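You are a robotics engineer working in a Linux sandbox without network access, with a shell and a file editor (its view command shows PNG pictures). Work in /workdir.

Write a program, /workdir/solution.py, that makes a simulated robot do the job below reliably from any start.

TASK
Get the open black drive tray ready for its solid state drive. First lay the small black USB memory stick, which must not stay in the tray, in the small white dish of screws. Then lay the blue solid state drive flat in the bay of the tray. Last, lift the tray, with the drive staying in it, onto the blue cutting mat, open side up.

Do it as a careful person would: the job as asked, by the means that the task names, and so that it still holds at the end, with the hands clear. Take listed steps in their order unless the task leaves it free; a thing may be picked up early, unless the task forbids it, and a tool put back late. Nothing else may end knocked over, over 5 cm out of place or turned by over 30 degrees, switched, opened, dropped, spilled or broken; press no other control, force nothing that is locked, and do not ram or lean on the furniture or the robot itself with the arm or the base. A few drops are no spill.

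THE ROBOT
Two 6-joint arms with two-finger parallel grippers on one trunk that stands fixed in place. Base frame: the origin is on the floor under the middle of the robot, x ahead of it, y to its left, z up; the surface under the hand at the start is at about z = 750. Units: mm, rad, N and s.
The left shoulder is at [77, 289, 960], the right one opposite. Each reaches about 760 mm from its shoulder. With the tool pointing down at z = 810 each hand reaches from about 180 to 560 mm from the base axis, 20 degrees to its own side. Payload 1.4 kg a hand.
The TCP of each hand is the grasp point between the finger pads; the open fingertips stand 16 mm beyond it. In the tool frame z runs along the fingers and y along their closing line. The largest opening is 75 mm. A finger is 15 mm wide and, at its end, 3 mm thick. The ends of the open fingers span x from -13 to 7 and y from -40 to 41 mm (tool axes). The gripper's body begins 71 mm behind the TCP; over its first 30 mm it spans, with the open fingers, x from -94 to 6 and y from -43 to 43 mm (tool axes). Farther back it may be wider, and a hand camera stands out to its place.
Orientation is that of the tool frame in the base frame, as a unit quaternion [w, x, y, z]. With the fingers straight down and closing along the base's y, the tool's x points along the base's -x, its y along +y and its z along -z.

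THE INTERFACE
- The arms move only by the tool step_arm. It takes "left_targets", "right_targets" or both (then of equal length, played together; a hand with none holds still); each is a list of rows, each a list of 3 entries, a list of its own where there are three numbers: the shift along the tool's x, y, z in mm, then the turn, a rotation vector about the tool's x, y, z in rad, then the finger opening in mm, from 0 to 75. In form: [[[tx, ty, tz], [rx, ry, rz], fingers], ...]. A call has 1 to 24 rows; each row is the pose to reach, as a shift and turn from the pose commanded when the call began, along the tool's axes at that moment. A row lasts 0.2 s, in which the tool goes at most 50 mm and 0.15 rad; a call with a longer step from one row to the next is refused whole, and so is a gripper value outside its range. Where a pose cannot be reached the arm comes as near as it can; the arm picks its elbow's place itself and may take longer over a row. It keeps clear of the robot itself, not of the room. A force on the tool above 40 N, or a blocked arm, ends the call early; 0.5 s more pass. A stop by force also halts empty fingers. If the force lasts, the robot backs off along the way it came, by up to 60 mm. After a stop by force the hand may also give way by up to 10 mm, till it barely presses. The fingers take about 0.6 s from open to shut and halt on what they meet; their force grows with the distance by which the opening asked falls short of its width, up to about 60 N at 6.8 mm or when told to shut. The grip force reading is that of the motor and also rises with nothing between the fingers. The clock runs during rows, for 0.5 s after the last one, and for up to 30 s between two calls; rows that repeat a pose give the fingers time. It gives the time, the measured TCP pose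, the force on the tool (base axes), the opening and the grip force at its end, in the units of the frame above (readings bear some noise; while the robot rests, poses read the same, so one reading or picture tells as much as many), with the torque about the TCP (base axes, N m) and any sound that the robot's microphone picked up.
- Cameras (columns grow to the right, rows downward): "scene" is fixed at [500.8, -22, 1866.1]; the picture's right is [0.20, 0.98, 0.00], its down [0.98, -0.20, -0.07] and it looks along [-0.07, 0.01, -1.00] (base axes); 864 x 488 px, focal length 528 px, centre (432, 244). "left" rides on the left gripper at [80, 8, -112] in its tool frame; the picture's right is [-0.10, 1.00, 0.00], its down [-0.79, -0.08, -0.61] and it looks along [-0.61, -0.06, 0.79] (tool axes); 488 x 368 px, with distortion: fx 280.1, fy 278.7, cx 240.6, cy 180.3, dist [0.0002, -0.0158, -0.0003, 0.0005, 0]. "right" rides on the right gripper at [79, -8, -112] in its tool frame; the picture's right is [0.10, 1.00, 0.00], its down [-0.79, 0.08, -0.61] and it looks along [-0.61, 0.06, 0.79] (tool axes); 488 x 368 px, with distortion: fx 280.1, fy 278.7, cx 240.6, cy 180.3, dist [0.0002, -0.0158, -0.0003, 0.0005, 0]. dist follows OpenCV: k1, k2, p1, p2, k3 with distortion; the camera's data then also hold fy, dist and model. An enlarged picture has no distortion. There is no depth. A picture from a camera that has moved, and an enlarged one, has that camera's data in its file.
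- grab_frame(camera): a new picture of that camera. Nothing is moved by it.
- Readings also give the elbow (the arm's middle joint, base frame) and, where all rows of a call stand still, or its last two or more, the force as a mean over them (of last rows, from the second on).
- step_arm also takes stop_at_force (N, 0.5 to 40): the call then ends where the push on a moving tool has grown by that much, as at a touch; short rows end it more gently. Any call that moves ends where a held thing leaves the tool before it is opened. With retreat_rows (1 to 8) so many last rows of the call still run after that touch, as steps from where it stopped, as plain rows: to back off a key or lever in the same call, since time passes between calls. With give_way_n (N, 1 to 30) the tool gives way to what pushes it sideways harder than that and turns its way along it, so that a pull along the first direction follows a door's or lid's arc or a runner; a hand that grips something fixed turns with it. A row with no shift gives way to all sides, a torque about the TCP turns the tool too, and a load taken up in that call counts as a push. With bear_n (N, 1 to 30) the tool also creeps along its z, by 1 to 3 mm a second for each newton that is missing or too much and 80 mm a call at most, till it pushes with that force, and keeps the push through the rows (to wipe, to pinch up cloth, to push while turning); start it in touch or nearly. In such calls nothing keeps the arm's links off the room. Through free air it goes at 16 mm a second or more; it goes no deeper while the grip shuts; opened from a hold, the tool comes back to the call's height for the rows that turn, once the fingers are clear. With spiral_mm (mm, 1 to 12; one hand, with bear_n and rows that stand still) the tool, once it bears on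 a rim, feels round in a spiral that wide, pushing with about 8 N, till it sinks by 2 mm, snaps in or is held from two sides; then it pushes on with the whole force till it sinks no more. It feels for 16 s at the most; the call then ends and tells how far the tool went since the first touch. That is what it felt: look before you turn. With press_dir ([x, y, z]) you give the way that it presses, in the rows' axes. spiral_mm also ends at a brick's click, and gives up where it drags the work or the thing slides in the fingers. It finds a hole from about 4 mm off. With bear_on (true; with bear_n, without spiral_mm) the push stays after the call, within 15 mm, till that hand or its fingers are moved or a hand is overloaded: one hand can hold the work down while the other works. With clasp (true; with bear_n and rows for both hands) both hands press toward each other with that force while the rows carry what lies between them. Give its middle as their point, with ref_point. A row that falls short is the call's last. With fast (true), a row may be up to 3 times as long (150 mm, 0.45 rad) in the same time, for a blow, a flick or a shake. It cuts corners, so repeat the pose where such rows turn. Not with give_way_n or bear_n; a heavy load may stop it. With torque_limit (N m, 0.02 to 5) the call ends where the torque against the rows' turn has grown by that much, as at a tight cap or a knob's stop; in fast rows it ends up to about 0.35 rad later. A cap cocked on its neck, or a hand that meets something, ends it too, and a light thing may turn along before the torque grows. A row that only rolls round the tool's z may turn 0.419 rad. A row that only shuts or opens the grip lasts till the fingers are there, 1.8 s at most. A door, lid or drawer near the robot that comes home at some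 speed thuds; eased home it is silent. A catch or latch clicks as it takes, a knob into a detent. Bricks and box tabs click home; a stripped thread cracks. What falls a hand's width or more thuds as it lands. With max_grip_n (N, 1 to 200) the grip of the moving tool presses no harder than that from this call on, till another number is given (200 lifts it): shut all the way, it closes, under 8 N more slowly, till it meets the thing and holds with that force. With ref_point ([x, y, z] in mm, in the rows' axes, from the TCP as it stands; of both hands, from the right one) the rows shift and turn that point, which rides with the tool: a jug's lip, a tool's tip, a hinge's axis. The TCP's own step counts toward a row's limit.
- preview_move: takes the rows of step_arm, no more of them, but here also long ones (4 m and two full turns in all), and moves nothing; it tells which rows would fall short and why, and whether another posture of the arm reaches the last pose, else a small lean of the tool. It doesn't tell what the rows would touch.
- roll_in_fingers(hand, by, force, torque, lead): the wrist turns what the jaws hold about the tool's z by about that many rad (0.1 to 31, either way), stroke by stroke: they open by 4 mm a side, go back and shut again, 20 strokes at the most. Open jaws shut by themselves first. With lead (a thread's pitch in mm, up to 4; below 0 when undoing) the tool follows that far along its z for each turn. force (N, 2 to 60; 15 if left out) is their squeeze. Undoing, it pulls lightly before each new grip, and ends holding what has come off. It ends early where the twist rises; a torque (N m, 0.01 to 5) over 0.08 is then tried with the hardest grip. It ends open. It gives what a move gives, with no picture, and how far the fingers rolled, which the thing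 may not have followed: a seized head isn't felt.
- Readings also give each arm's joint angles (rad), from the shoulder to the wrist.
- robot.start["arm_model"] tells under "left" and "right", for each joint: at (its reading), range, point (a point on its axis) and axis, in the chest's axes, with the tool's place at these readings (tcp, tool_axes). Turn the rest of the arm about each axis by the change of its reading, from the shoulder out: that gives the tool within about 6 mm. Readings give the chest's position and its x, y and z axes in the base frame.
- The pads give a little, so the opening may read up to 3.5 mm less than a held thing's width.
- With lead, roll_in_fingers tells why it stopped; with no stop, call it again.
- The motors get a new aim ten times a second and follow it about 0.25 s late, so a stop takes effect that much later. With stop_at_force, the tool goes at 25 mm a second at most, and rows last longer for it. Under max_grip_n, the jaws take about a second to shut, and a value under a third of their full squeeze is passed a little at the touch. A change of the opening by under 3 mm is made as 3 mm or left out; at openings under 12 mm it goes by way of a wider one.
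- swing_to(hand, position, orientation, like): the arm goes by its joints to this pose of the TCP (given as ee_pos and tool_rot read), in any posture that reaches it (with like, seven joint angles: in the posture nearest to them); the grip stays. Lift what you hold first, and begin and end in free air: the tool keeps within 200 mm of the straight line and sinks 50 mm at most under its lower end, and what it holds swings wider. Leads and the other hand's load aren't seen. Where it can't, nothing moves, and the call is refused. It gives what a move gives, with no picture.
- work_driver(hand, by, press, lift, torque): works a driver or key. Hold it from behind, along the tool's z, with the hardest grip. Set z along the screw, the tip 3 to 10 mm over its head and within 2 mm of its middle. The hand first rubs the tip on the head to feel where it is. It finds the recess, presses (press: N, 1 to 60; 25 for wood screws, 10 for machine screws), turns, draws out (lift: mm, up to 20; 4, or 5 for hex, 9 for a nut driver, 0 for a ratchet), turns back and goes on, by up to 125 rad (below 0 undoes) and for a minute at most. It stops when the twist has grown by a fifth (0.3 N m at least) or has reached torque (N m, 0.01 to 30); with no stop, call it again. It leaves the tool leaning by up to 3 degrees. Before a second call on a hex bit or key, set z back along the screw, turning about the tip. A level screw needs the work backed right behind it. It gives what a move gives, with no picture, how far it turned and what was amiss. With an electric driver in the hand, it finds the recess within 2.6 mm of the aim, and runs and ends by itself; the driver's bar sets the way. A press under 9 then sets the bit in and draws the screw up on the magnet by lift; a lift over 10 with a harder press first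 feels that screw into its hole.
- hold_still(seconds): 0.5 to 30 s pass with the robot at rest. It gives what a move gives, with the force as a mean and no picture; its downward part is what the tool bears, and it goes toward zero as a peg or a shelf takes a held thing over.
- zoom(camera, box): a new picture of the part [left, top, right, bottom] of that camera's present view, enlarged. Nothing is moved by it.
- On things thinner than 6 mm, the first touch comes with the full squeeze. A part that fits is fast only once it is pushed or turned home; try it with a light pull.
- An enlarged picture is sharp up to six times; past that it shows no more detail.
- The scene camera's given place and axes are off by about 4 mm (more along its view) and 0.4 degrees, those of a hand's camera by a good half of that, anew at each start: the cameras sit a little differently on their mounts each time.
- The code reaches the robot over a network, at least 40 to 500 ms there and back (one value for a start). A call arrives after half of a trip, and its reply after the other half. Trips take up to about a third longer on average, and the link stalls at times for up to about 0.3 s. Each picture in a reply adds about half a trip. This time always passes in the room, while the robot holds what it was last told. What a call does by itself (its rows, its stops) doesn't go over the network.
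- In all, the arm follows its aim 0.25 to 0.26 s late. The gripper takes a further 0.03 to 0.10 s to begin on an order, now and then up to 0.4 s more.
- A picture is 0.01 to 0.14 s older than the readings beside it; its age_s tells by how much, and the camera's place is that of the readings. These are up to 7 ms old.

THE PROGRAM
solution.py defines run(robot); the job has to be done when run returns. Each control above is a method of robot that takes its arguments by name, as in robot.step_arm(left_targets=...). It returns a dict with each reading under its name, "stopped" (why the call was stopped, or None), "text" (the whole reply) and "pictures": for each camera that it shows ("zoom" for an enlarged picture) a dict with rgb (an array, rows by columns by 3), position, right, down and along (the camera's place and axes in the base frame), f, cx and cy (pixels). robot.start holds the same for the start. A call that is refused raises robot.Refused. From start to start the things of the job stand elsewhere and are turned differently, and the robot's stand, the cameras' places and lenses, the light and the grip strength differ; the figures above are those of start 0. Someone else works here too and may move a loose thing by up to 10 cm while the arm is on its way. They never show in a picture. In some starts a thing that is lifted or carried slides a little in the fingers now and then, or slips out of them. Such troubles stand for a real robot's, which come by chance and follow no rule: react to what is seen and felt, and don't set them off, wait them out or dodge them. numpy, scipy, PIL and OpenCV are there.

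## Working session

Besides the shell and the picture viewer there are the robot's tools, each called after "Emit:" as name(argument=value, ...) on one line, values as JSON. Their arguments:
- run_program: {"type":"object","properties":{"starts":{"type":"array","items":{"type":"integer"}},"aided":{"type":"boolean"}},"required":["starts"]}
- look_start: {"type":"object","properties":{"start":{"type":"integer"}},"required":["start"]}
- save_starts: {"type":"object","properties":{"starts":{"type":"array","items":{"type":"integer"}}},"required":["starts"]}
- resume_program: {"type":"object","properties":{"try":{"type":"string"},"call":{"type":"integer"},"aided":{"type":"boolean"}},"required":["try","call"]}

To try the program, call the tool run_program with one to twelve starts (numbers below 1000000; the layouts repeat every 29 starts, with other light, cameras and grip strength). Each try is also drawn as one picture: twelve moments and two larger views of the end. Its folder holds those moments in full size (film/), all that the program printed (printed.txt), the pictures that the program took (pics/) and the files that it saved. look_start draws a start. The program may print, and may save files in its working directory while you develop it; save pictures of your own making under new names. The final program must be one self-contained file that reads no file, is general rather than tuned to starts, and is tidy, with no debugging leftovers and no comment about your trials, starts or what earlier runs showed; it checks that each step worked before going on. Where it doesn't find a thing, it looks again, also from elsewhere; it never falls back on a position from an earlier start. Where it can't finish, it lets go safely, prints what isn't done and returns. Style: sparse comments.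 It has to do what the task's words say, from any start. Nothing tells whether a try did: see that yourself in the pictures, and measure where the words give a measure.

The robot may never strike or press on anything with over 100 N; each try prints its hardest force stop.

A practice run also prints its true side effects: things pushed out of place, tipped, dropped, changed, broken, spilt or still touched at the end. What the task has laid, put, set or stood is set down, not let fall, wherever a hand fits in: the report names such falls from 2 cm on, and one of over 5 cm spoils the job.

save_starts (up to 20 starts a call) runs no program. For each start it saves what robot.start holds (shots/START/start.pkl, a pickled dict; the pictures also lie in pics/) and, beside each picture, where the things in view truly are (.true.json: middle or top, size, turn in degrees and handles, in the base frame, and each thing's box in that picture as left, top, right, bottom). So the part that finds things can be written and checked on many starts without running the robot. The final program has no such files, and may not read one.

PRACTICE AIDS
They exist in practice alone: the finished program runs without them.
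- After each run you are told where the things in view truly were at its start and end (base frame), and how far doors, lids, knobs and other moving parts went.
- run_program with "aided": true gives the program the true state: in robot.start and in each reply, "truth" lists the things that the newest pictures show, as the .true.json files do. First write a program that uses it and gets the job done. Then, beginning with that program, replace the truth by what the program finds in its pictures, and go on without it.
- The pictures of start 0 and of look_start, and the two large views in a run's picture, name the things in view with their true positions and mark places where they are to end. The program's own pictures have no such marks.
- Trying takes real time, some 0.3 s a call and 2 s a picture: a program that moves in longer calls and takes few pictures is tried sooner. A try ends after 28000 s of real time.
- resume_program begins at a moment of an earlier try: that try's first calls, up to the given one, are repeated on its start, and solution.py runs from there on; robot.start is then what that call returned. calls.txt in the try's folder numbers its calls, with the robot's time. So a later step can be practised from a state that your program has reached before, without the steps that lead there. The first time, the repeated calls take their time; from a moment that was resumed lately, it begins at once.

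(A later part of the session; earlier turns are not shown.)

View /workdir/runs/012_start9/film.png

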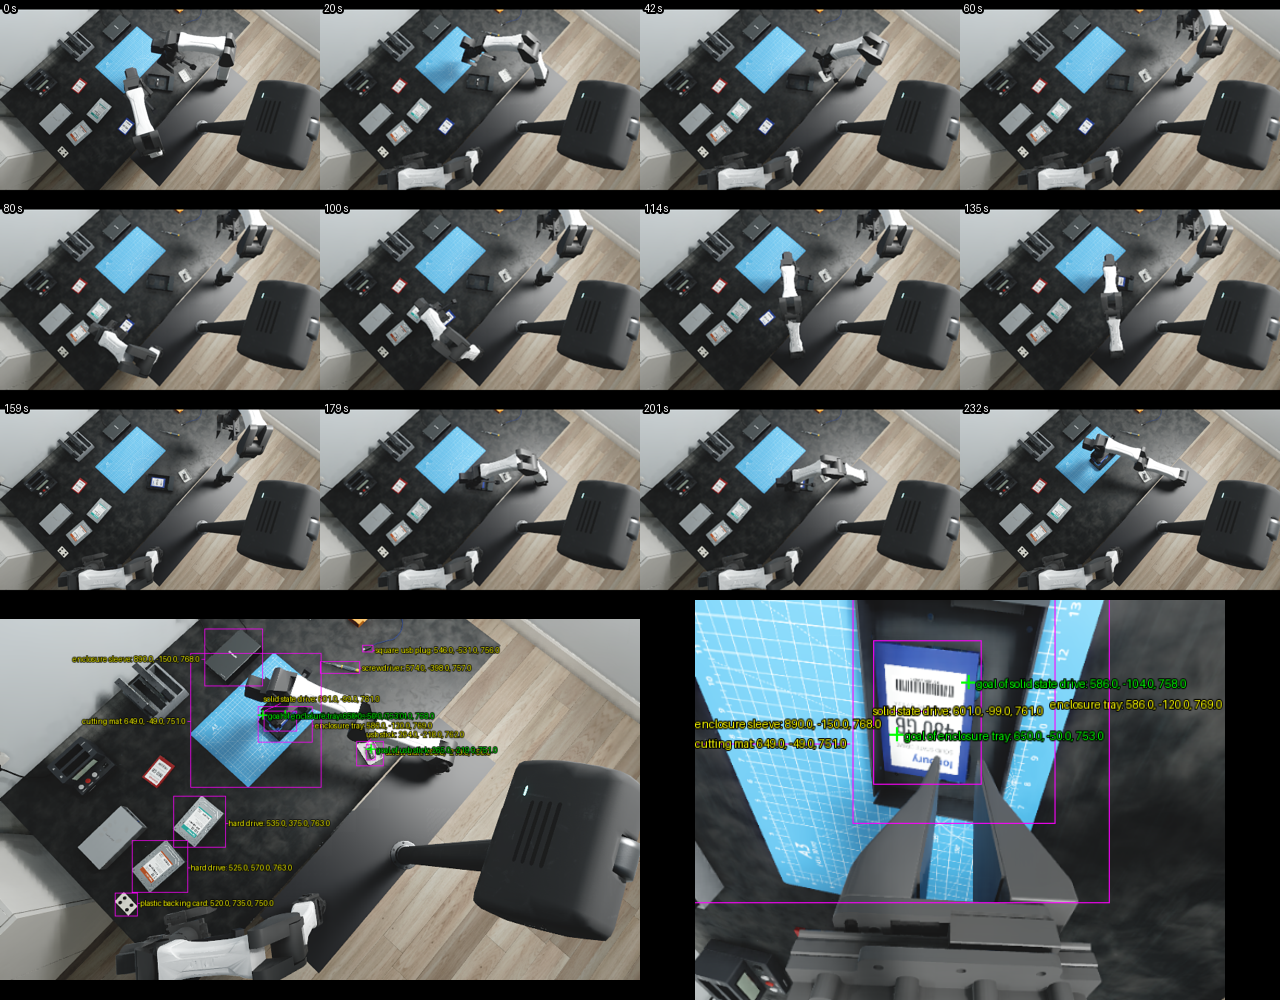

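```bash
cd /workdir/dev; wc -l *.py; cat arm.py kin.py
```

```text
  192 arm.py
    9 build.py
   83 collect_main.py
   34 devlog.py
   53 exp2.py
   24 exp3.py
   22 exp4.py
   17 exp5.py
  125 eyes.py
   23 fing.py
   72 fing2.py
   65 job.py
  118 kin.py
   12 moves.py
  104 shapes.py
   20 show.py
    9 sumup.py
   29 t1.py
   38 t10.py
   14 t11.py
   14 t12.py
   23 t13.py
   40 t14.py
   16 t15.py
   18 t16.py
   15 t17.py
   15 t18.py
   29 t2.py
   10 t3.py
   20 t4.py
   18 t5.py
   16 t6.py
   18 t7.py
   12 t8.py
   16 t9.py
   41 tplan.py
   20 tplan2.py
  144 track.py
  304 transfer.py
   65 util.py
   62 view.py
 1979 total
from track import *


class Trouble(Exception):
    pass


class Arm:
    """One arm. Poses are where the hand is believed to be: the readings, corrected by the skew that pictures show."""

    FRICTION = np.array([4, 12, 6, 4.5, 5.5, 4.5]) / 1000
    BREAKAWAY = np.array([3.5, 2, 2, 9, 6, 2.7]) / 1000
    JAW = np.array([(7, 3, 16), (-4, 3, 16), (7, 6, -4), (-20, 4, -4), (7, 13, -25), (-32, 12, -25), (7, 19, -40),
                    (-48, 22, -42), (8, 24, -55), (-66, 31, -64), (8, 24, -85), (-66, 24, -85)])
    BODY = block((-100, 0), (-45, 45), (-74, -100))

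    def __init__(self, robot, side):
        start = robot.start
        self.robot, self.side = robot, side
        self.chain = Chain(start['arm_model'][side], np.array(start['chest position']))
        self.note(start)
        self.aim, self.opening = self.read, 75.0
        self.sag, self.skew = np.zeros(6), np.zeros(3)
        self.lens = View(start['pictures'][side])
        self.nominal = self.mount = inv(self.read) @ self.lens.T
        self.calibrated = False
        sign = 1 if side == 'left' else -1
        self.home = pose(down(sign), (230, sign * 500, 980))

    def note(self, reply):
        self.read = quat_pose(reply[self.side + '_ee_pos'], reply[self.side + '_tool_rot'])
        self.gap = reply[self.side + '_finger_gap']

    def bearing(self, T):
        x, y = T[:2, 3] - self.chain.base
        return np.arctan2(y, x)

    def skewed(self, T, sign=1):
        return pose(rotv(sign * rz(self.bearing(T)) @ self.skew) @ T[:3, :3], T[:3, 3])

    @property
    def tool(self):
        return self.skewed(self.read)

    def level(self, X):
        """Learns the hand's skew from the pose of a thing that lies flat; returns that pose, corrected."""
        seen = inv(self.tool) @ X
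        turn = rz(-self.bearing(self.read))
        self.skew = logm(rotv(turn @ np.cross(X[:3, 2], (0, 0, 1))) @ rotv(self.skew))
        return self.tool @ seen

    def ease(self, T, opening=75):
        """1 where a pose is well within reach and clear of the robot's stand, below 0 where it is not."""
        T = self.skewed(T, -1)
        jaw = self.JAW + (0, opening / 2, 0)
        x, y, z = apply(T, np.vstack([jaw, jaw * (1, -1, 1), self.BODY, self.nominal[:3, 3] + (2, 0, -4)])).T
        ahead, above = x - 165, np.maximum(z - 859, 795 - z)
        plate = np.where((ahead > 0) & (above > 0), np.hypot(ahead, above), np.maximum(ahead, above))
        clear = np.minimum(plate, np.hypot(x - self.chain.base[0], y - self.chain.base[1]) - 72)
        clear[-1] -= 22
        return min(self.chain.ik(T)[1] / 0.25, clear.min() / 16, 1.0)

    def between(self, A, B, ts):
        """Poses on an arc round the shoulder that keeps the tool's lean."""
        ends = []
        for T in (A, B):
            bearing = self.bearing(T)
            ends.append([bearing, np.hypot(*(T[:2, 3] - self.chain.base)), T[2, 3], wrap(yaw_of(T) - bearing)])
        a, b = np.array(ends)
        lean = rz(-yaw_of(A)) @ A[:3, :3]
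        turn = logm(lean.T @ rz(-yaw_of(B)) @ B[:3, :3])
        poses = []
        for t in ts:
            bearing, r, z, yaw = a + (b - a) * t
            poses.append(pose(rz(bearing + yaw) @ lean @ rotv(turn * t),
                              [*(self.chain.base + r * rz(bearing)[:2, 0]), z]))
        return poses

    def send(self, aims, **options):
        steps = [inv(self.aim) @ T for T in aims]
        rows = [[D[:3, 3].tolist(), logm(D[:3, :3]).tolist(), self.opening] for D in steps]
        try:
            reply = self.robot.step_arm(**{self.side + '_targets': rows}, **options)
        except self.robot.Refused as refusal:
            raise Trouble(f'a move was refused: {refusal}')
        self.note(reply)
        self.aim = aims[-1]
        if reply['stopped'] or any('out of reach' in key for key in reply):
            self.aim = self.read
            raise Trouble(f'the {self.side} arm stopped short: {reply["stopped"] or "out of reach"}')

    def move(self, T, pace=40.0, learn=0.2):
        """Goes to a pose at up to pace mm a row, aiming ahead by what friction and sag hold the joints back."""
        chain, A, B = self.chain, self.read, self.skewed(T, -1)
        path = self.between(A, B, np.linspace(0, 1, 9))
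        steps = [inv(a) @ b for a, b in zip(path, path[1:])]
        rows = 12 * max(max(np.linalg.norm(D[:3, 3]), 350 * np.linalg.norm(logm(D[:3, :3]))) for D in steps) / pace
        legs = int(rows / 23) + 1
        u = np.linspace(0, 1, int(rows / legs) + 2)[1:]
        for leg in range(legs):
            q, lag, aims = chain.ik(self.read)[0], np.zeros(6), []
            for W in self.between(self.read, B, u * u * (3 - 2 * u) / (legs - leg)):
                last, q = q, chain.ik(W)[0]
                lag += (np.sign(q - last) * self.FRICTION - lag) * (1 - np.exp(-np.abs(q - last) / self.BREAKAWAY))
                aims.append(chain.fk(q + lag + self.sag) @ inv(chain.fk(q)) @ W)
            q0, a0 = chain.ik(self.read)[0], chain.ik(self.aim)[0]  # DEV
            self.send(aims + aims[-1:])
            LOG.append(('move', SPY[0].n, self.side, q0, a0, q, chain.ik(self.aim)[0], chain.ik(self.read)[0], lag.copy(), self.sag.copy(), W[:3, 3] - self.read[:3, 3], len(aims)))  # DEV
            self.sag += learn * np.clip(q - chain.ik(self.read)[0], -0.03, 0.03)

    def miss(self, T):
        return T[:3, 3] - self.read[:3, 3]

    def near(self, T, play):
        """Whether the hand is within play of a pose along the fingers' closing line, and nearly so otherwise."""
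        return abs(self.miss(T) @ T[:3, 1]) < play and np.linalg.norm(self.miss(T)) < play + 2

    def settle(self, T, play):
        for _ in range(5):
            self.move(T, 20)
            if self.near(T, play):
                return

    def lower(self, T, slack):
        """Goes gently down to a pose; tells whether the hand came within slack of its height."""
        self.move(T, 8, learn=0)
        if -slack < self.miss(T)[2] < -1.2:
            self.move(T, 8, learn=0)
        log('lower', (self.miss(T) @ T[:3, :3]).round(1))  # DEV
        return self.miss(T)[2] > -slack

    def touch_down(self, gap, press, depth):
        """Sinks until the hand trails its aim by press mm, and takes that push off again."""
        start = self.read[2, 3] - self.aim[2, 3]
        for step in [gap + press] + [3] * int(depth / 3):
            self.send([raised(self.aim, -dz) for dz in np.linspace(0, step, int(step / 2) + 2)[1:]])
            trail = self.read[2, 3] - self.aim[2, 3] - start
            log('touch', step, round(trail, 1), self.read[:3, 3].round(1))  # DEV
            if trail > press:
                self.send([raised(self.aim, trail)])
                return
        raise Trouble('nothing was felt under the hand')

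    def grip(self, opening, force=200):
        self.opening = float(opening)
        self.send([self.aim] * (5 if opening == 0 else 3), max_grip_n=force)

    def look(self, P=None):
        """A picture from the hand, enlarged round the points P."""
        if P is None:
            view = View(self.robot.grab_frame(camera=self.side)['pictures'][self.side])
        else:
            self.lens.T = self.tool @ self.mount
            view = View(self.robot.zoom(camera=self.side, box=self.lens.box(P, 140))['pictures']['zoom'])
        self.read = view.T @ inv(self.nominal)
        view.T = self.tool @ self.mount
        return view

    def hide_hand(self, view, load=None):
        """Masks the hand, and a load with these corners in the tool's frame."""
        for side in (-1, 1):
            for part in (self.JAW[:6], self.JAW[4:]):
                P = np.vstack([part + (1, self.gap / 2, 1), part * (1, 0, 1) + (-1, self.gap / 2 - 1, 1)])
                view.hide(apply(self.tool, P * (1, side, 1)))
        view.hide(apply(self.tool, block((-94, 8), (-62, 62), (-62, -90))))
        if load is not None:
            view.hide(apply(self.tool, load))

    def calibrate(self, bright):
        """Finds the camera's true place on the hand from the fingers' outline against the bright ground there."""
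        toward = self.bearing(bright)
        for back, turn in ((190, 0), (150, 0.15), (220, -0.15)):
            if self.calibrated:
                return
            T = pose(down(toward + turn, 0.45), (*bright[:2, 3], TABLE + 130) - back * rz(toward)[:, 0])
            while self.ease(T) < 1 and T[0, 3] > 350:
                T[:3, 3] -= 10 * rz(toward)[:, 0]
            self.move(T)
            outline = fingers(self.gap)
            view = self.look(apply(self.tool, outline.P * (1, 1.2, 1) + (0, 0, 12)))
            view.T = self.nominal
            score, T = fit(view, outline, np.eye(4), (4, 4, 4, 0.002, 0.002, 0.002), (4, 1.6, 1, 0.75))
            log('calibrate', self.side, round(score, 2), T[:3, 3].round(1), view=view, shape=outline, T=T)  # DEV
            if score > outline.enough:
                self.mount, self.calibrated = inv(T) @ self.nominal, True

    def park(self):
        if np.linalg.norm(self.miss(self.home)) > 40:
            if self.read[2, 3] < TABLE + 130:
                self.move(raised(self.tool, TABLE + 140 - self.read[2, 3]), 25)
            self.opening = 75.0
            self.move(self.home)
from itertools import dropwhile, product

import cv2
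import numpy as np

PI = np.pi


def rotv(v):
    return cv2.Rodrigues(np.asarray(v, float))[0]


def logm(R):
    w = np.array([R[2, 1] - R[1, 2], R[0, 2] - R[2, 0], R[1, 0] - R[0, 1]]) / 2
    s, c = np.linalg.norm(w), (np.trace(R) - 1) / 2
    if c < -0.99:
        return cv2.Rodrigues(np.ascontiguousarray(R))[0].ravel()
    return w if s < 1e-9 else w / s * np.arctan2(s, c)


def rz(a):
    return rotv([0, 0, a])


def pose(R=None, p=(0, 0, 0)):
    T = np.eye(4)
    if R is not None:
        T[:3, :3] = R
    T[:3, 3] = p
    return T


def inv(T):
    return pose(T[:3, :3].T, -T[:3, :3].T @ T[:3, 3])


def apply(T, P):
    return np.asarray(P, float) @ T[:3, :3].T + T[:3, 3]


def wrap(a):
    return (a + PI) % (2 * PI) - PI


def nearest_rotation(M):
    u, _, vt = np.linalg.svd(M)
    return u @ vt


def quat_pose(p, q):
    w, v = q[0], np.array(q[1:], float)
    n = np.linalg.norm(v)
    return pose(rotv(v / max(n, 1e-9) * 2 * np.arctan2(n, w)), p)


def yaw_of(T):
    return np.arctan2(-T[0, 1], T[1, 1])


def raised(T, dz):
    return pose(T[:3, :3], T[:3, 3] + (0, 0, dz))


def down(yaw, pitch=0.0):
    return rz(yaw) @ np.diag([-1.0, 1, -1]) @ rotv([0, -pitch, 0])


class Chain:
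    MIDDLE = np.array([0, 0, PI / 2, 0, PI / 2, 0])

    def __init__(self, model, chest):
        use = [i for i, a in enumerate(model['axis']) if np.linalg.norm(a) > 0.5]
        self.q0 = np.array(model['at'])[use]
        self.limits = np.array(model['range'])[use]
        self.points = np.array(model['point'])[use] + chest
        axes = np.array(model['axis'])[use]
        self.axes = axes / np.linalg.norm(axes, axis=1)[:, None]
        self.T0 = pose(nearest_rotation(np.array(model['tool_axes']).T), np.array(model['tcp']) + chest)
        T, p, a = self.fk(self.MIDDLE, True)
        self.base = p[0, :2]
        self.sign = np.sign([a[0, 2], a[4, 2], a[5, 0]])
        self.R0 = np.round(T[:3, :3])
        wrist = np.array([p[4, 0], p[4, 1], p[5, 2]])
        self.wrist = apply(inv(T), wrist)
        self.shoulder = np.array([p[1, 0] - p[0, 0], p[1, 2]])
        self.upper = p[2, 2] - p[1, 2]
        fore = p[3] - p[2]
        self.fore, self.crook = np.hypot(fore[0], fore[2]), np.arctan2(fore[2], fore[0])
        self.hand = wrist[0] - p[3, 0]

    def fk(self, q, full=False):
        T, points, axes = np.eye(4), [], []
        for p, a, d in zip(self.points, self.axes, q - self.q0):
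            points.append(apply(T, p))
            axes.append(T[:3, :3] @ a)
            R = rotv(a * d)
            T = T @ pose(R, p - R @ p)
        return (T @ self.T0, np.array(points), np.array(axes)) if full else T @ self.T0

    def ik(self, T):
        """Joint angles for a pose, and how far the nearest joint is from its end (below 0: out of reach)."""
        w = apply(T, self.wrist)
        dx, dy = w[:2] - self.base
        azimuth = np.arctan2(dy, dx)
        M = rz(-azimuth) @ T[:3, :3] @ self.R0.T
        dip = np.arctan2(-M[2, 0], M[0, 0])
        swing = np.arcsin(np.clip(M[1, 0], -1, 1))
        roll = np.arctan2(-M[1, 2], M[1, 1])
        r = np.hypot(dx, dy) - self.hand * np.cos(dip) - self.shoulder[0]
        h = w[2] + self.hand * np.sin(dip) - self.shoulder[1]
        c = (r * r + h * h - self.upper ** 2 - self.fore ** 2) / (2 * self.upper * self.fore)
        bend = np.arccos(np.clip(c, -1, 1))
        q2 = np.arctan2(r, h) - np.arctan2(self.fore * np.sin(bend), self.upper + self.fore * np.cos(bend))
        q3 = bend + self.crook
        q = np.array([azimuth * self.sign[0], q2, q3, dip - q2 - q3 + PI / 2,
                      PI / 2 + swing * self.sign[1], roll * self.sign[2]])
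        room = min((q - self.limits[:, 0]).min(), (self.limits[:, 1] - q).min(), bend - 0.3 if c < 1 else 0.7 - c)
        return q, room
```

```bash
cd /workdir/dev; cat eyes.py transfer.py job.py
```

```text
from arm import *

# Expected errors along and about a thing's own axes.
FROM_ABOVE = (10, 10, 8, 0.005, 0.005, 0.1)
FROM_HAND = (10, 10, 10, 0.07, 0.07, 0.1)
UPRIGHT = (10, 10, 6, 0.02, 0.02, 0.1)
SEEN_BEFORE = (3, 3, 3, 0.015, 0.015, 0.02)
ON_PLANE = (4, 4, 0.7, 0.01, 0.01, 0.1)
ON_SCREWS = (4, 4, 2, 0.1, 0.1, 0.1)
IN_HAND = (5, 1.5, 4, 0.04, 0.12, 0.03)


def flat(T, z=TABLE):
    return pose(rz(yaw_of(T)), (*T[:2, 3], z))


def footprint(T, shape, F):
    """A shape's corners (x, y) in frame F."""
    return apply(inv(F) @ T, shape.corners)[:, :2]


def inside(view, F, shape, reach, slack=ON_PLANE, yaws=PI):
    """The pose of a thing that lies on frame F's plane, or None."""
    score, T = locate(view, shape, F, reach, slack, yaws, 6)
    log('inside', shape.name, round(score, 2), (inv(F) @ T)[:3, 3].round(1), view=view, shape=shape, T=T)  # DEV
    return T if score > shape.enough else None


class Eyes:
    """Finds things in the pictures and remembers where each was last seen."""

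    def __init__(self, robot, arms):
        self.robot, self.arms = robot, arms
        self.scene = View(robot.start['pictures']['scene'])
        self.seen = {}

    def park(self, but=None):
        for arm in self.arms:
            if arm is not but:
                arm.park()

    def overhead(self, centre, half):
        P = block((-1, 1), (-1, 1), (0,)) * (*half, 0) + (*centre, TABLE)
        return View(self.robot.zoom(camera='scene', box=self.scene.box(P, 80))['pictures']['zoom'])

    def areas(self, shape):
        """Parts of the table to search, as (centre, reach), the likeliest first."""
        table = [((390, y), (200, 180)) for y in (0, 330, -330)] + [((660, 0), (120, 260))]
        if shape.name not in self.seen:
            return table
        last = self.seen[shape.name][:2, 3]
        near = [(last, (35, 35)), (last, (130, 130))]
        if shape is STICK:  # too many other things look like it
            return near
        return near + sorted(table, key=lambda area: np.linalg.norm(area[0] - last))

    def from_above(self, shape):
        top, found = shape.enough, None
        for centre, reach in self.areas(shape):
            view = self.overhead(centre, np.add(reach, 0.75 * shape.radius))
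            score, T = locate(view, shape, pose(None, (*centre, TABLE)), reach, FROM_ABOVE)
            log('area', shape.name, np.round(centre), round(score, 2), view=view, shape=shape, T=T)  # DEV
            if max(reach) > 40 and score > 0.75 * shape.enough:
                view = self.overhead(T[:2, 3], (shape.radius + 15,) * 2)
                score, T = locate(view, shape, T, (12, 12), FROM_ABOVE, count=4)
                log('close', shape.name, round(score, 2), view=view, shape=shape, T=T)  # DEV
            if score > top:
                top, found = score, (view, T)
            if top > shape.enough + 0.14:
                break
        return found

    def from_hands(self, shape):
        found = None
        for (centre, reach), offset in product(self.areas(shape), ((-60, 40), (0, -40))):
            T = pose(down(0), (*np.add(centre, offset), TABLE + 160))
            arm = self.arms[int(T[1, 3] < 0)]
            if not found and arm.ease(T) > 0.5:
                self.park(but=arm)
                arm.move(T)
                view = arm.look()
                arm.hide_hand(view)
                score, T = locate(view, shape, pose(None, (*centre, TABLE)), reach, FROM_HAND)
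                log('sweep', shape.name, round(score, 2), view=view, shape=shape, T=T)  # DEV
                found = score > 0.85 * shape.enough and self.spot(arm, shape, T)
        self.park()
        return found

    def find(self, shape):
        """Looks for a thing with the hands parked; returns the picture and the thing's pose in it."""
        found = self.from_above(shape) or self.from_hands(shape)
        if not found:
            raise Trouble(f'the {shape.name} was not found')
        self.seen[shape.name] = flat(found[1])
        return found

    def mat(self):
        """The mat's frame and half sizes."""
        for _ in range(3):
            mat = find_mat(View(self.robot.grab_frame(camera='scene')['pictures']['scene']))
            if mat:
                return mat
        raise Trouble('the mat was not found')

    def spot(self, arm, shape, X, wide=False, load=None):
        """Looks for a thing round X with a hand's camera; returns the picture and the thing's pose, or None."""
        view = arm.look(None if wide else apply(X, shape.corners + np.sign(shape.corners) * (15, 15, 0)))
        arm.hide_hand(view, load)
        slack = UPRIGHT if shape is STICK else FROM_HAND
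        reach, yaws = ((130, 130), PI) if wide else ((25, 25), 0.2)
        score, T = best([locate(view, shape, X, reach, slack, yaws, 4), fit(view, shape, X, slack)])
        log('sight', shape.name, round(score, 2), 'shift', (T - X)[:3, 3].round(1), 'tilt', np.degrees(T[:2, 2]).round(1), view=view, shape=shape, T=T)  # DEV
        if score < shape.enough:
            return None
        if shape is not STICK:
            T = arm.level(T)
            view.T = arm.tool @ arm.mount
        self.seen[shape.name] = flat(T)
        return view, T

    def sight(self, arm, shape, X, load=None):
        found = self.spot(arm, shape, X, False, load) or self.spot(arm, shape, X, True, load)
        if not found:
            raise Trouble(f'the {shape.name} is not where it was')
        return found
from eyes import *

PITCHES = (0, 8, -8, 15, -15, 22, -22, 30)


def grasp(point, yaw, pitch):
    """The tool's pose with the fingertips' lowest point at this point."""
    R = down(yaw, pitch)
    return pose(R, np.array(point) - [*(12 * R[:2, 2]), (FINGER * (1, 0, 1) @ R[2]).min()])


def grasps(points, pitches=PITCHES, yaws=(0, PI)):
    return [(cost + 1.5 * abs(pitch), grasp(point, yaw, pitch))
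            for (cost, point), yaw, pitch in product(points, yaws, np.radians(pitches))]


class Transfer:
    """One hand takes the thing at X and lays it down in the receiver at F.

    G is the chosen grasp (the tool in the thing's frame), H the thing in the tool's frame, place the thing in F.
    Each kind names: its grasps and places with their costs; the openings for taking and for letting go;
    the grip's force; the gaps that mean a hold; the heights at which the hand looks on its way down;
    the play across the thing; how high it is carried; how far the aim may lead when it is set down.
    """

    def __init__(self, eyes, X, F):
        self.eyes, self.X, self.F = eyes, X, F
        self.arm = self.G = self.H = self.place = self.origin = self.skew = None

    def run(self):
        self.approach()
        self.take()
        self.carry()
        self.lay()

    def goal(self, place):
        return self.F @ place

    def ease(self, arm, A, B):
        """How easily an arm takes the thing with the tool at A and lays it down with the tool at B."""
        ease = 1.0
        for T in (B, A, raised(B, 25), raised(A, 25)):
            ease = min(ease, arm.ease(T, self.opening))
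            if ease < 0:
                return ease
        way = arm.between(raised(A, self.height), raised(B, self.height), np.linspace(0, 1, 6))
        return min(ease, *(arm.ease(T, self.opening) for T in way))

    def plan(self, X):
        """The best (arm, grasp, place) for the thing at X, or None."""
        goals = [(cost, place, self.goal(place)) for cost, place in self.places]
        options = []
        for arm, (cost, G) in product(self.eyes.arms, self.grasps):
            A = X @ G
            if arm.ease(A, self.opening) > 0.3:
                cost += np.linalg.norm(A[:2, 3] - arm.chain.base) / 1000 + 0.1 * abs(wrap(yaw_of(A) - arm.bearing(A)))
                options += [(cost + more + 0.15 * abs(wrap(yaw_of(Y) - yaw_of(X))), arm, G, place, Y)
                            for more, place, Y in goals]
        least, plan = np.inf, None
        for cost, arm, G, place, Y in sorted(options, key=lambda option: option[0]):
            if cost > least:
                break
            ease = self.ease(arm, X @ G, Y @ G)
            if ease > 0.3 and cost + 2 * (1 - ease) < least:
                least, plan = cost + 2 * (1 - ease), (arm, G, place)
        if plan: log('plan', self.thing.name, plan[0].side, round(least, 2), 'pitch', round(np.degrees(np.arcsin(-plan[1][2, 0]))), 'at', (X @ plan[1])[:3, 3].round(), round(np.degrees(yaw_of(X @ plan[1]))), 'to', self.goal(plan[2])[:3, 3].round(), round(np.degrees(yaw_of(self.goal(plan[2])))), 'place', round(np.degrees(yaw_of(plan[2]))), 'ease', round(self.ease(plan[0], X @ plan[1], self.goal(plan[2]) @ plan[1]), 2))  # DEV
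        return plan

    def bring_in_reach(self):
        raise Trouble(f'the {self.thing.name} is out of reach')

    def use(self, arm):
        self.arm = arm
        self.eyes.park(but=arm if arm.calibrated else None)
        if not arm.calibrated:
            arm.calibrate(self.eyes.mat()[0])
        arm.opening = self.opening

    def survey(self):
        """Looks at the receiver while no load hides it."""
        self.arm.move(raised(self.goal(self.place) @ self.G, 90))
        self.F = self.eyes.sight(self.arm, self.receiver, self.F)[1]
        self.skew = self.arm.skew

    def sight(self):
        self.X = self.eyes.sight(self.arm, self.thing, self.X)[1]

    def approach(self):
        for _ in range(8):
            plan = self.plan(self.X)
            if not plan:
                self.bring_in_reach()
                continue
            arm, self.G, self.place = plan
            self.use(arm)
            self.survey()
            was = self.X
            arm.move(raised(was @ self.G, 100))
            self.sight()
            ease = self.ease(arm, self.X @ self.G, self.goal(self.place) @ self.G)
            if np.linalg.norm((self.X - was)[:2, 3]) < 30 and ease > 0.2:
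                return
        raise Trouble(f'there is no way to grasp the {self.thing.name}')

    def hover(self):
        last = self.stops[-1]
        for height in self.stops + (last,) * 5:
            self.arm.settle(raised(self.X @ self.G, height), self.play if height == last else 4)
            self.sight()
            log('miss', height, (self.arm.miss(raised(self.X @ self.G, height)) @ self.X[:3, :3]).round(1), 'z', round(self.X[2, 3], 1))  # DEV
            if height == last and self.arm.near(raised(self.X @ self.G, last), self.play):
                return
        raise Trouble(f'the hand did not come to rest over the {self.thing.name}')

    def take(self):
        arm = self.arm
        for _ in range(4):
            self.hover()
            if arm.lower(self.X @ self.G, 3.5):
                break
            arm.move(raised(arm.tool, 20), 12)
        else:
            raise Trouble(f'the fingers did not get round the {self.thing.name}')
        self.H, self.origin = inv(arm.tool) @ self.X, arm.tool
        self.H[1, 3] = inv(self.G)[1, 3]
        arm.grip(0, self.force)
        self.check_grip()

    def holds(self):
        return self.H is not None and self.gaps[0] < self.arm.gap < self.gaps[1]

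    def check_grip(self):
        log('gap', self.arm.gap)  # DEV
        if not self.holds():
            raise Trouble(f'the {self.thing.name} is not in the fingers')

    def watch_load(self):
        """Measures how the load sits in the fingers now."""
        self.check_grip()
        view = self.arm.look(apply(self.arm.tool @ self.H, self.thing.corners * 1.25))
        self.arm.hide_hand(view)
        tool = self.arm.tool
        score, T = fit(view, self.thing, tool @ self.H, IN_HAND)
        if score < self.thing.enough:
            slips = [pose(rotv((0, turn, 0)), (x, 0, 0)) for turn, x in product((0, 0.25, -0.25), (0, 9, -9))]
            score, T = best(fit(view, self.thing, tool @ slip @ self.H, IN_HAND) for slip in slips)
        E = inv(tool @ self.H) @ T; log('in hand', round(score, 2), E[:3, 3].round(1), np.degrees(logm(E[:3, :3])).round(1), view=view, shape=self.thing, T=T)  # DEV
        if score > self.thing.enough:
            self.H = inv(tool) @ T

    def over(self, T):
        """The tool's pose that holds the load level over T at the carrying height."""
        return flat(T, self.goal(np.eye(4))[2, 3] + self.height) @ inv(self.H)

    def carry(self):
        arm = self.arm
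        arm.move(raised(arm.tool, arm.miss(self.over(self.X))[2]), 12, learn=0.6)
        self.watch_load()
        if not arm.near(self.over(self.X), 3):
            arm.move(self.over(self.X), 12, learn=0.5)
        arm.skew = self.skew
        arm.move(self.over(self.goal(self.place)), 22, learn=0.4)
        self.watch_load()

    def aim(self, height):
        """Checks on the receiver past the load; returns the tool's pose with the load that high over its place."""
        arm, load = self.arm, apply(self.H, self.thing.corners * 1.06)
        view = arm.look(apply(self.F, self.receiver.corners * 1.25))
        arm.hide_hand(view, load)
        score, F = fit(view, self.receiver, self.F, SEEN_BEFORE, least=0.1)
        log('again', self.receiver.name, round(score, 2), 'shift', (F - self.F)[:3, 3].round(1), view=view, shape=self.receiver, T=F)  # DEV
        self.F = F if score > self.receiver.enough else self.eyes.sight(arm, self.receiver, self.F, load)[1]
        return raised(self.goal(self.place), height) @ inv(self.H)

    def lay(self):
        arm = self.arm
        arm.settle(self.aim(self.height - self.place[2, 3]), 2)
        if not arm.lower(self.aim(16), 6):
            raise Trouble(f'the {self.thing.name} does not go down into the {self.receiver.name}')
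        self.watch_load()
        T = self.aim(0)
        arm.settle(raised(T, 10), 1.5)
        arm.lower(raised(T, 4), 1)
        self.put_down(-arm.miss(T)[2], 12)

    def put_down(self, gap, depth):
        self.arm.touch_down(gap, self.press, depth)
        self.check_grip()
        self.let_go()

    def let_go(self):
        self.eyes.seen[self.thing.name] = flat(self.arm.tool @ self.H)
        self.H = None
        self.arm.grip(max(self.release, min(self.arm.gap + 6, 75)))
        self.arm.move(raised(self.arm.tool, 45), 12)

    def undo(self):
        """Puts a load back where it was taken; if that has failed once, down where the hand is."""
        if self.holds():
            arm, origin, self.origin = self.arm, self.origin, None
            if origin is not None and np.linalg.norm(arm.miss(origin)) > 8:
                arm.move(raised(arm.tool, origin[2, 3] + self.height - 4 - arm.read[2, 3]), 12)
                arm.move(raised(origin, self.height - 4), 22)
                arm.lower(raised(origin, 8), 1)
            self.put_down(0, 60)
        elif self.H is not None:
            self.let_go()


class StickTransfer(Transfer):
    thing, receiver = STICK, DISH
    grasps = grasps([(0, (-5, 0, 2.5))])
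    places = [(3 * skew ** 2, pose(rz(yaw + skew), (0, 0, 8))) for yaw in (0, PI) for skew in np.arange(-3, 4) * 0.2]
    opening, release, force, gaps = 36.0, 28.0, 20, (13, 21)
    stops, play, height, press = (40, 12), 2.5, 43, 1.5

    def __init__(self, eyes, X, F, bed=None):
        """bed is the stick's pose in the tray, if it lies there."""
        super().__init__(eyes, X, F)
        self.bed = bed

    def sight(self):
        if self.bed is None:
            return super().sight()
        view, tray = self.eyes.sight(self.arm, TRAY, self.X @ inv(self.bed))
        X = inside(view, tray @ self.bed, STICK, (12, 12), yaws=0.3)
        if X is None:
            raise Trouble('the stick is not where it was')
        self.X, self.bed = X, flat(inv(tray) @ X, FLOOR)


class DriveTransfer(Transfer):
    thing, receiver = DRIVE, TRAY
    grasps = grasps([(0, (0, 0, 1)), (0.6, (20, 0, 1)), (0.6, (-20, 0, 1))])
    places = [(0, BAY @ pose(rz(yaw))) for yaw in (0, PI)]
    opening, release, force, gaps = 75.0, 75.0, 35, (65, 72.5)
    stops, play, height, press = (25, 9), 0.7, 45, 2.5

    def clear_of_tray(self, X):
        P, half = footprint(X, DRIVE, self.F), TRAY.corners[-1, :2] + 20
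        return (P.min(0) > half).any() or (P.max(0) < -half).any()

    def bring_in_reach(self):
        """Slides the drive under the fingertips to where the hand has room round it."""
        touches = grasps([(0, (0, 0, 7))], (0, 10, -10), np.arange(8) * PI / 4)
        for way, turn in product((45, 65, -45), (0, 0.5, -0.5, 1, -1, 1.5, -1.5)):
            shift = pose(None, way * rz(turn)[:, 0])
            if self.clear_of_tray(shift @ self.X) and self.plan(shift @ self.X):
                break
        else:
            raise Trouble('the drive is out of reach')
        _, arm, G = best((self.ease(arm, self.X @ G, shift @ shift @ self.X @ G) - cost, arm, G)
                         for arm, (cost, G) in product(self.eyes.arms, touches))
        self.use(arm)
        arm.opening = 30.0
        for height in (100, 25):
            arm.move(raised(self.X @ G, height))
            was = self.X
            self.sight()
            if np.linalg.norm((self.X - was)[:2, 3]) > 30:
                return arm.move(raised(arm.tool, 100 - height))
        arm.lower(raised(self.X @ G, 5), 1)
        arm.touch_down(5, 2.5, 9)
        start = raised(arm.aim, -4)
        arm.send([pose(None, shift[:3, 3] * t) @ start for t in np.linspace(0, 1.5, 20)])
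        log('drawn', arm.read[:3, 3].round(1), (arm.read - arm.aim)[:3, 3].round(1))  # DEV
        arm.move(raised(arm.tool, 90), 15, learn=0)
        self.X = shift @ self.X
        self.sight()


class TrayTransfer(Transfer):
    thing = FULL_TRAY
    grasps = grasps([(0, (0, -52, 15)), (0, (0, 52, 15))], PITCHES + (37,))
    opening, release, force, gaps = 22.0, 18.0, 200, (0.6, 5)
    stops, play, height, press = (28,), 2.0, 30, 5

    def __init__(self, eyes, X):
        F, half = eyes.mat()
        super().__init__(eyes, X, F)
        self.first, self.places = X, []
        for yaw, margin in product(np.arange(24) * PI / 12, (45, 30, 20, 10, 0, -25)):
            room = half - margin - np.abs(rz(yaw)[:2, :2]) @ TRAY.corners[-1, :2]
            for spot in product((-1, -0.5, 0, 0.5, 1), repeat=2):
                place = pose(rz(yaw), (*(room * spot), 0))
                Y = F @ place
                if max(np.abs(spot)) == 1 and Y[0, 3] < F[0, 3]:
                    self.places.append(((45 - margin) / 25 + np.linalg.norm((Y - X)[:2, 3]) / 600, place))

    def goal(self, place):
        """The goal as seen from above, moved by as much as the hand sees the tray elsewhere."""
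        turn = np.clip(wrap(yaw_of(self.X) - yaw_of(self.first)), -0.12, 0.12)
        return pose(None, np.clip((self.X - self.first)[:3, 3], -20, 20)) @ self.F @ place @ pose(rz(turn))

    def survey(self):
        pass

    def sight(self):
        super().sight()
        self.skew = self.arm.skew

    def lay(self):
        self.arm.lower(raised(self.goal(self.place), 10) @ inv(self.H), 1)
        self.put_down(4, 30)
from transfer import *


class Job:
    def __init__(self, robot):
        self.eyes = Eyes(robot, [Arm(robot, 'left'), Arm(robot, 'right')])
        self.transfer = None

    def stick_is_in_dish(self):
        view, dish = self.eyes.find(DISH)
        stick = inside(view, raised(dish, 5), STICK, (25, 20), ON_SCREWS)
        return stick is not None and (np.abs(footprint(stick, STICK, dish)) < (46, 33)).all()

    def drive_is_in_bay(self):
        view, tray = self.eyes.find(TRAY)
        drive = inside(view, tray @ BAY, DRIVE, (30, 20))
        return drive is not None and (np.abs(footprint(drive, DRIVE, tray @ BAY)) < (77.5, 52)).all()

    def tray_is_on_mat(self):
        F, half = self.eyes.mat()
        return (np.abs(footprint(self.eyes.seen['tray'], TRAY, F)) < half - 3).all()

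    def move_stick(self):
        eyes = self.eyes
        view, tray = eyes.find(TRAY)
        X = inside(view, tray @ BAY, STICK, (70, 45))
        if X is None:
            eyes.seen.setdefault('stick', flat(tray))
            return StickTransfer(eyes, flat(eyes.find(STICK)[1]), eyes.seen['dish'])
        bed = flat(inv(tray) @ X, FLOOR)
        return StickTransfer(eyes, flat(tray) @ bed, eyes.seen['dish'], bed)

    def move_drive(self):
        return DriveTransfer(self.eyes, flat(self.eyes.find(DRIVE)[1]), self.eyes.seen['tray'])

    def move_tray(self):
        return TrayTransfer(self.eyes, self.eyes.seen['tray'])

    def clear_hands(self):
        if self.transfer:
            self.transfer.undo()
        self.eyes.park()

    def work(self):
        """Checks the steps in their order and does the first that is not done, in rounds; returns what is left."""
        steps = [(self.stick_is_in_dish, self.move_stick, 'the USB stick is not in the dish'),
                 (self.drive_is_in_bay, self.move_drive, 'the drive is not in the bay'),
                 (self.tray_is_on_mat, self.move_tray, 'the tray is not on the mat')]
        left = steps
        for rounds in range(12, -1, -1):
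            try:
                self.clear_hands()
                left = list(dropwhile(lambda step: step[0](), steps))
                if not left or rounds == 0:
                    break
                self.transfer = left[0][1]()
                self.transfer.run()
            except Trouble as trouble:
                print(trouble)
        return [step[2] for step in left]


def run(robot):
    for text in Job(robot).work():
        print('Not done:', text)
```

```bash
cd /workdir/dev; cat moves.py; python3 moves.py 012_start9 140-157; tail -40 ../runs/012_start9/dev.txt | cut -c1-200
```

```text
import sys; sys.path.insert(0,'/workdir/dev')
from util import *
run=sorted(glob.glob(f'/workdir/runs/{sys.argv[1]}*'))[-1]; a,b=map(int,sys.argv[2].split('-'))
L=pickle.load(open(run+'/log.pkl','rb')); I=lambda v:' '.join('%4d'%round(x*1000) for x in v)
for e in L:
    if a<=e[1]<=b:
        if e[0]=='call' and e[2]=='step_arm':
            side='left' if 'left_targets' in e[3] else 'right'; r=e[4]
            print(e[1],side[0],len(e[3][side+'_targets']),'last',np.round(e[3][side+'_targets'][-1][0],1),'pos',r[side+'_ee_pos'],'F',r[side+'_ft_force'],r[side+'_finger_gap'],(r['stopped'] or '')[:30])
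        if e[0]=='move':
            _,n,side,q0,a0,q,a1,q1,lag,sag,miss,rows=e
            print('     want',I(q-q0),'| got',I(q1-q0),'| off',I(a1-q1),'| miss',miss.round(1))
140 r 6 last [-1.6 -1.3 18.4] pos [529.4, -114.4, 796.2] F [-7.3, -4.4, -1.3] 1.1 
     want   14   63  -47   -6   64   15 | got   13   69  -59    8   47   13 | off    6   -1   -3  -10   29    6 | miss [ 2.  -1.6  0.7]
141 r 5 last [0.1 0.6 9. ] pos [528.3, -113.6, 786.6] F [0.4, -0.9, -0.9] 1.1 
142 r 2 last [0.  0.2 3. ] pos [529.8, -113.3, 785.5] F [-5.5, -2.3, -0.6] 1.1 
143 r 2 last [0.  0.2 3. ] pos [530.1, -113.1, 785.4] F [1.2, -0.2, 0.0] 1.1 
144 r 2 last [0.  0.2 3. ] pos [530.2, -113.4, 784.8] F [-2.0, -0.8, 1.4] 1.1 
145 r 1 last [-0.1 -0.5 -6.6] pos [530.6, -113.5, 785.4] F [-8.0, -4.0, -1.7] 1.1 
146 r 3 last [0. 0. 0.] pos [533.4, -113.7, 787.8] F [-4.1, -1.9, 0.2] 18.2 
147 r 7 last [ -2.   -6.  -53.7] pos [535.9, -114.3, 844.2] F [-11.0, -4.7, -1.1] 18.2 
     want    0  -19 -142  161    0    0 | got   -1  -40 -145  166    7   -1 | off    2   12  -12    5   -1    1 | miss [ -2.5   0.6 -11.4]
148 r 4 last [ -0.5  -6.  -59.3] pos [558.0, -104.8, 831.1] F [-31.0, -15.5, -7.7] 18.2 stopped in row 4 (right hand):
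149 r 5 last [ -3.7  -9.9 -69.3] pos [574.4, -98.0, 857.9] F [-4.0, -0.5, -2.0] 18.2 stopped in row 3 (right hand):
150 r 3 last [ -4.5 -10.7 -42.1] pos [560.9, -103.9, 830.3] F [-1.5, -0.7, -3.5] 18.2 stopped in row 3 (right hand):
151 r 5 last [ -4.1 -11.7 -69.9] pos [570.8, -99.8, 845.5] F [10.7, 3.8, -1.6] 18.2 stopped in row 4 (right hand):
152 r 4 last [ -4.9 -12.  -54.5] pos [561.7, -105.1, 836.7] F [-9.2, -4.5, -4.1] 18.2 stopped in row 3 (right hand):
153 r 5 last [ -4.1 -11.2 -63.5] pos [565.1, -103.3, 842.5] F [-4.4, -1.7, -4.1] 18.2 stopped in row 4 (right hand):
154 r 4 last [ -4.3 -11.3 -57.6] pos [561.7, -106.1, 834.0] F [-3.8, -1.4, -4.3] 18.2 stopped in row 3 (right hand):
155 r 5 last [ -4.  -11.4 -66.2] pos [570.1, -100.5, 867.7] F [-4.7, -3.2, -1.7] 18.2 stopped in row 4 (right hand):
119 176s REPLY stopped in row 6 (right hand): the held thing left the tool; the commanded pose is now the measured one {'stopped in row 6 (right hand)': 'the held thing left the tool; the commanded po
119 176s PRINT the right arm stopped short: stopped in row 6 (right hand): the held thing left the tool; the commanded pose is now the measured one
125 187s area dish [ 260. -204.] 0.93 @[ 259.7 -204.2  759.7] -17.4
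125 187s inside stick 0.87 [-1.4  0.4  0.2] @[ 258.6 -203.4  764.9] -29.9
126 187s area tray [348. -44.] 0.74 @[358.8 -46.7 746.6] -144.1
126 187s inside drive 0.99 [-1.3 -1.6  0. ] @[372.2 -35.1 751.6] -142.8
128 187s plan tray right 0.97 pitch 0 at [328.  -5. 781.] 36 to [ 593. -126.  753.] -90 place 180 ease 1.0
131 196s sight tray 0.95 shift [-8.6  3.8  5.1] tilt [-0.   0.6] @[350.2 -42.9 755.1] -147.8
133 199s sight tray 0.83 shift [-1.   0.8 -0.6] tilt [-0.3  0.2] @[349.1 -40.9 754.1] -147.9
133 199s miss 28 [-1.3 -1.  -0.2] z 753.8
134 201s lower [ 0.1 -0.6 -0.4]
135 203s gap 1.1
136 205s gap 1.1
137 205s in hand 0.88 [-0.8 -0.   0.9] [-0.3  0.2  0.4] @[348.6 -40.9 782.1] -147.6
138 210s gap 1.1
139 210s in hand 0.96 [-1.4 -0.1 -0.7] [-0.2  3.1  0. ] @[ 577.6 -116.3  782.5] -94.0
140 212s lower [ 1.5 -2.2 -0.6]
141 214s touch 9 -0.6 [ 528.3 -113.6  786.6]
142 215s touch 3 1.3 [ 529.8 -113.3  785.5]
143 216s touch 3 4.2 [ 530.1 -113.1  785.4]
144 217s touch 3 6.6 [ 530.2 -113.4  784.8]
145 218s gap 1.1
148 223s REPLY stopped in row 4 (right hand): the force on the tool passed its limit at 40 N (the readings are from after the stop); the commanded pose is now the measured one {'right hand out of reac
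148 223s PRINT the right arm stopped short: stopped in row 4 (right hand): the force on the tool passed its limit at 40 N (the readings are from after the stop); the commanded pose is now the measured
149 225s REPLY stopped in row 3 (right hand): the force on the tool passed its limit at 40 N (the readings are from after the stop); the commanded pose is now the measured one {'right hand out of reac
149 225s PRINT the right arm stopped short: stopped in row 3 (right hand): the force on the tool passed its limit at 40 N (the readings are from after the stop); the commanded pose is now the measured
150 226s REPLY stopped in row 3 (right hand): the force on the tool passed its limit at 40 N (the readings are from after the stop); the commanded pose is now the measured one {'right hand out of reac
150 226s PRINT the right arm stopped short: stopped in row 3 (right hand): the force on the tool passed its limit at 40 N (the readings are from after the stop); the commanded pose is now the measured
151 227s REPLY stopped in row 4 (right hand): the force on the tool passed its limit at 40 N (the readings are from after the stop); the commanded pose is now the measured one {'right hand out of reac
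151 227s PRINT the right arm stopped short: stopped in row 4 (right hand): the force on the tool passed its limit at 40 N (the readings are from after the stop); the commanded pose is now the measured
152 228s REPLY stopped in row 3 (right hand): the force on the tool passed its limit at 40 N (the readings are from after the stop); the commanded pose is now the measured one {'right hand out of reac
152 228s PRINT the right arm stopped short: stopped in row 3 (right hand): the force on the tool passed its limit at 40 N (the readings are from after the stop); the commanded pose is now the measured
153 230s REPLY stopped in row 4 (right hand): the force on the tool passed its limit at 40 N (the readings are from after the stop); the commanded pose is now the measured one {'right hand out of reac
153 230s PRINT the right arm stopped short: stopped in row 4 (right hand): the force on the tool passed its limit at 40 N (the readings are from after the stop); the commanded pose is now the measured
154 231s REPLY stopped in row 3 (right hand): the force on the tool passed its limit at 40 N (the readings are from after the stop); the commanded pose is now the measured one {'right hand out of reac
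154 231s PRINT the right arm stopped short: stopped in row 3 (right hand): the force on the tool passed its limit at 40 N (the readings are from after the stop); the commanded pose is now the measured
155 232s REPLY stopped in row 4 (right hand): the force on the tool passed its limit at 40 N (the readings are from after the stop); the commanded pose is now the measured one {'right hand out of reac
155 232s PRINT the right arm stopped short: stopped in row 4 (right hand): the force on the tool passed its limit at 40 N (the readings are from after the stop); the commanded pose is now the measured
155 232s PRINT Not done: the tray is not on the mat
155 232s cpu 16
```

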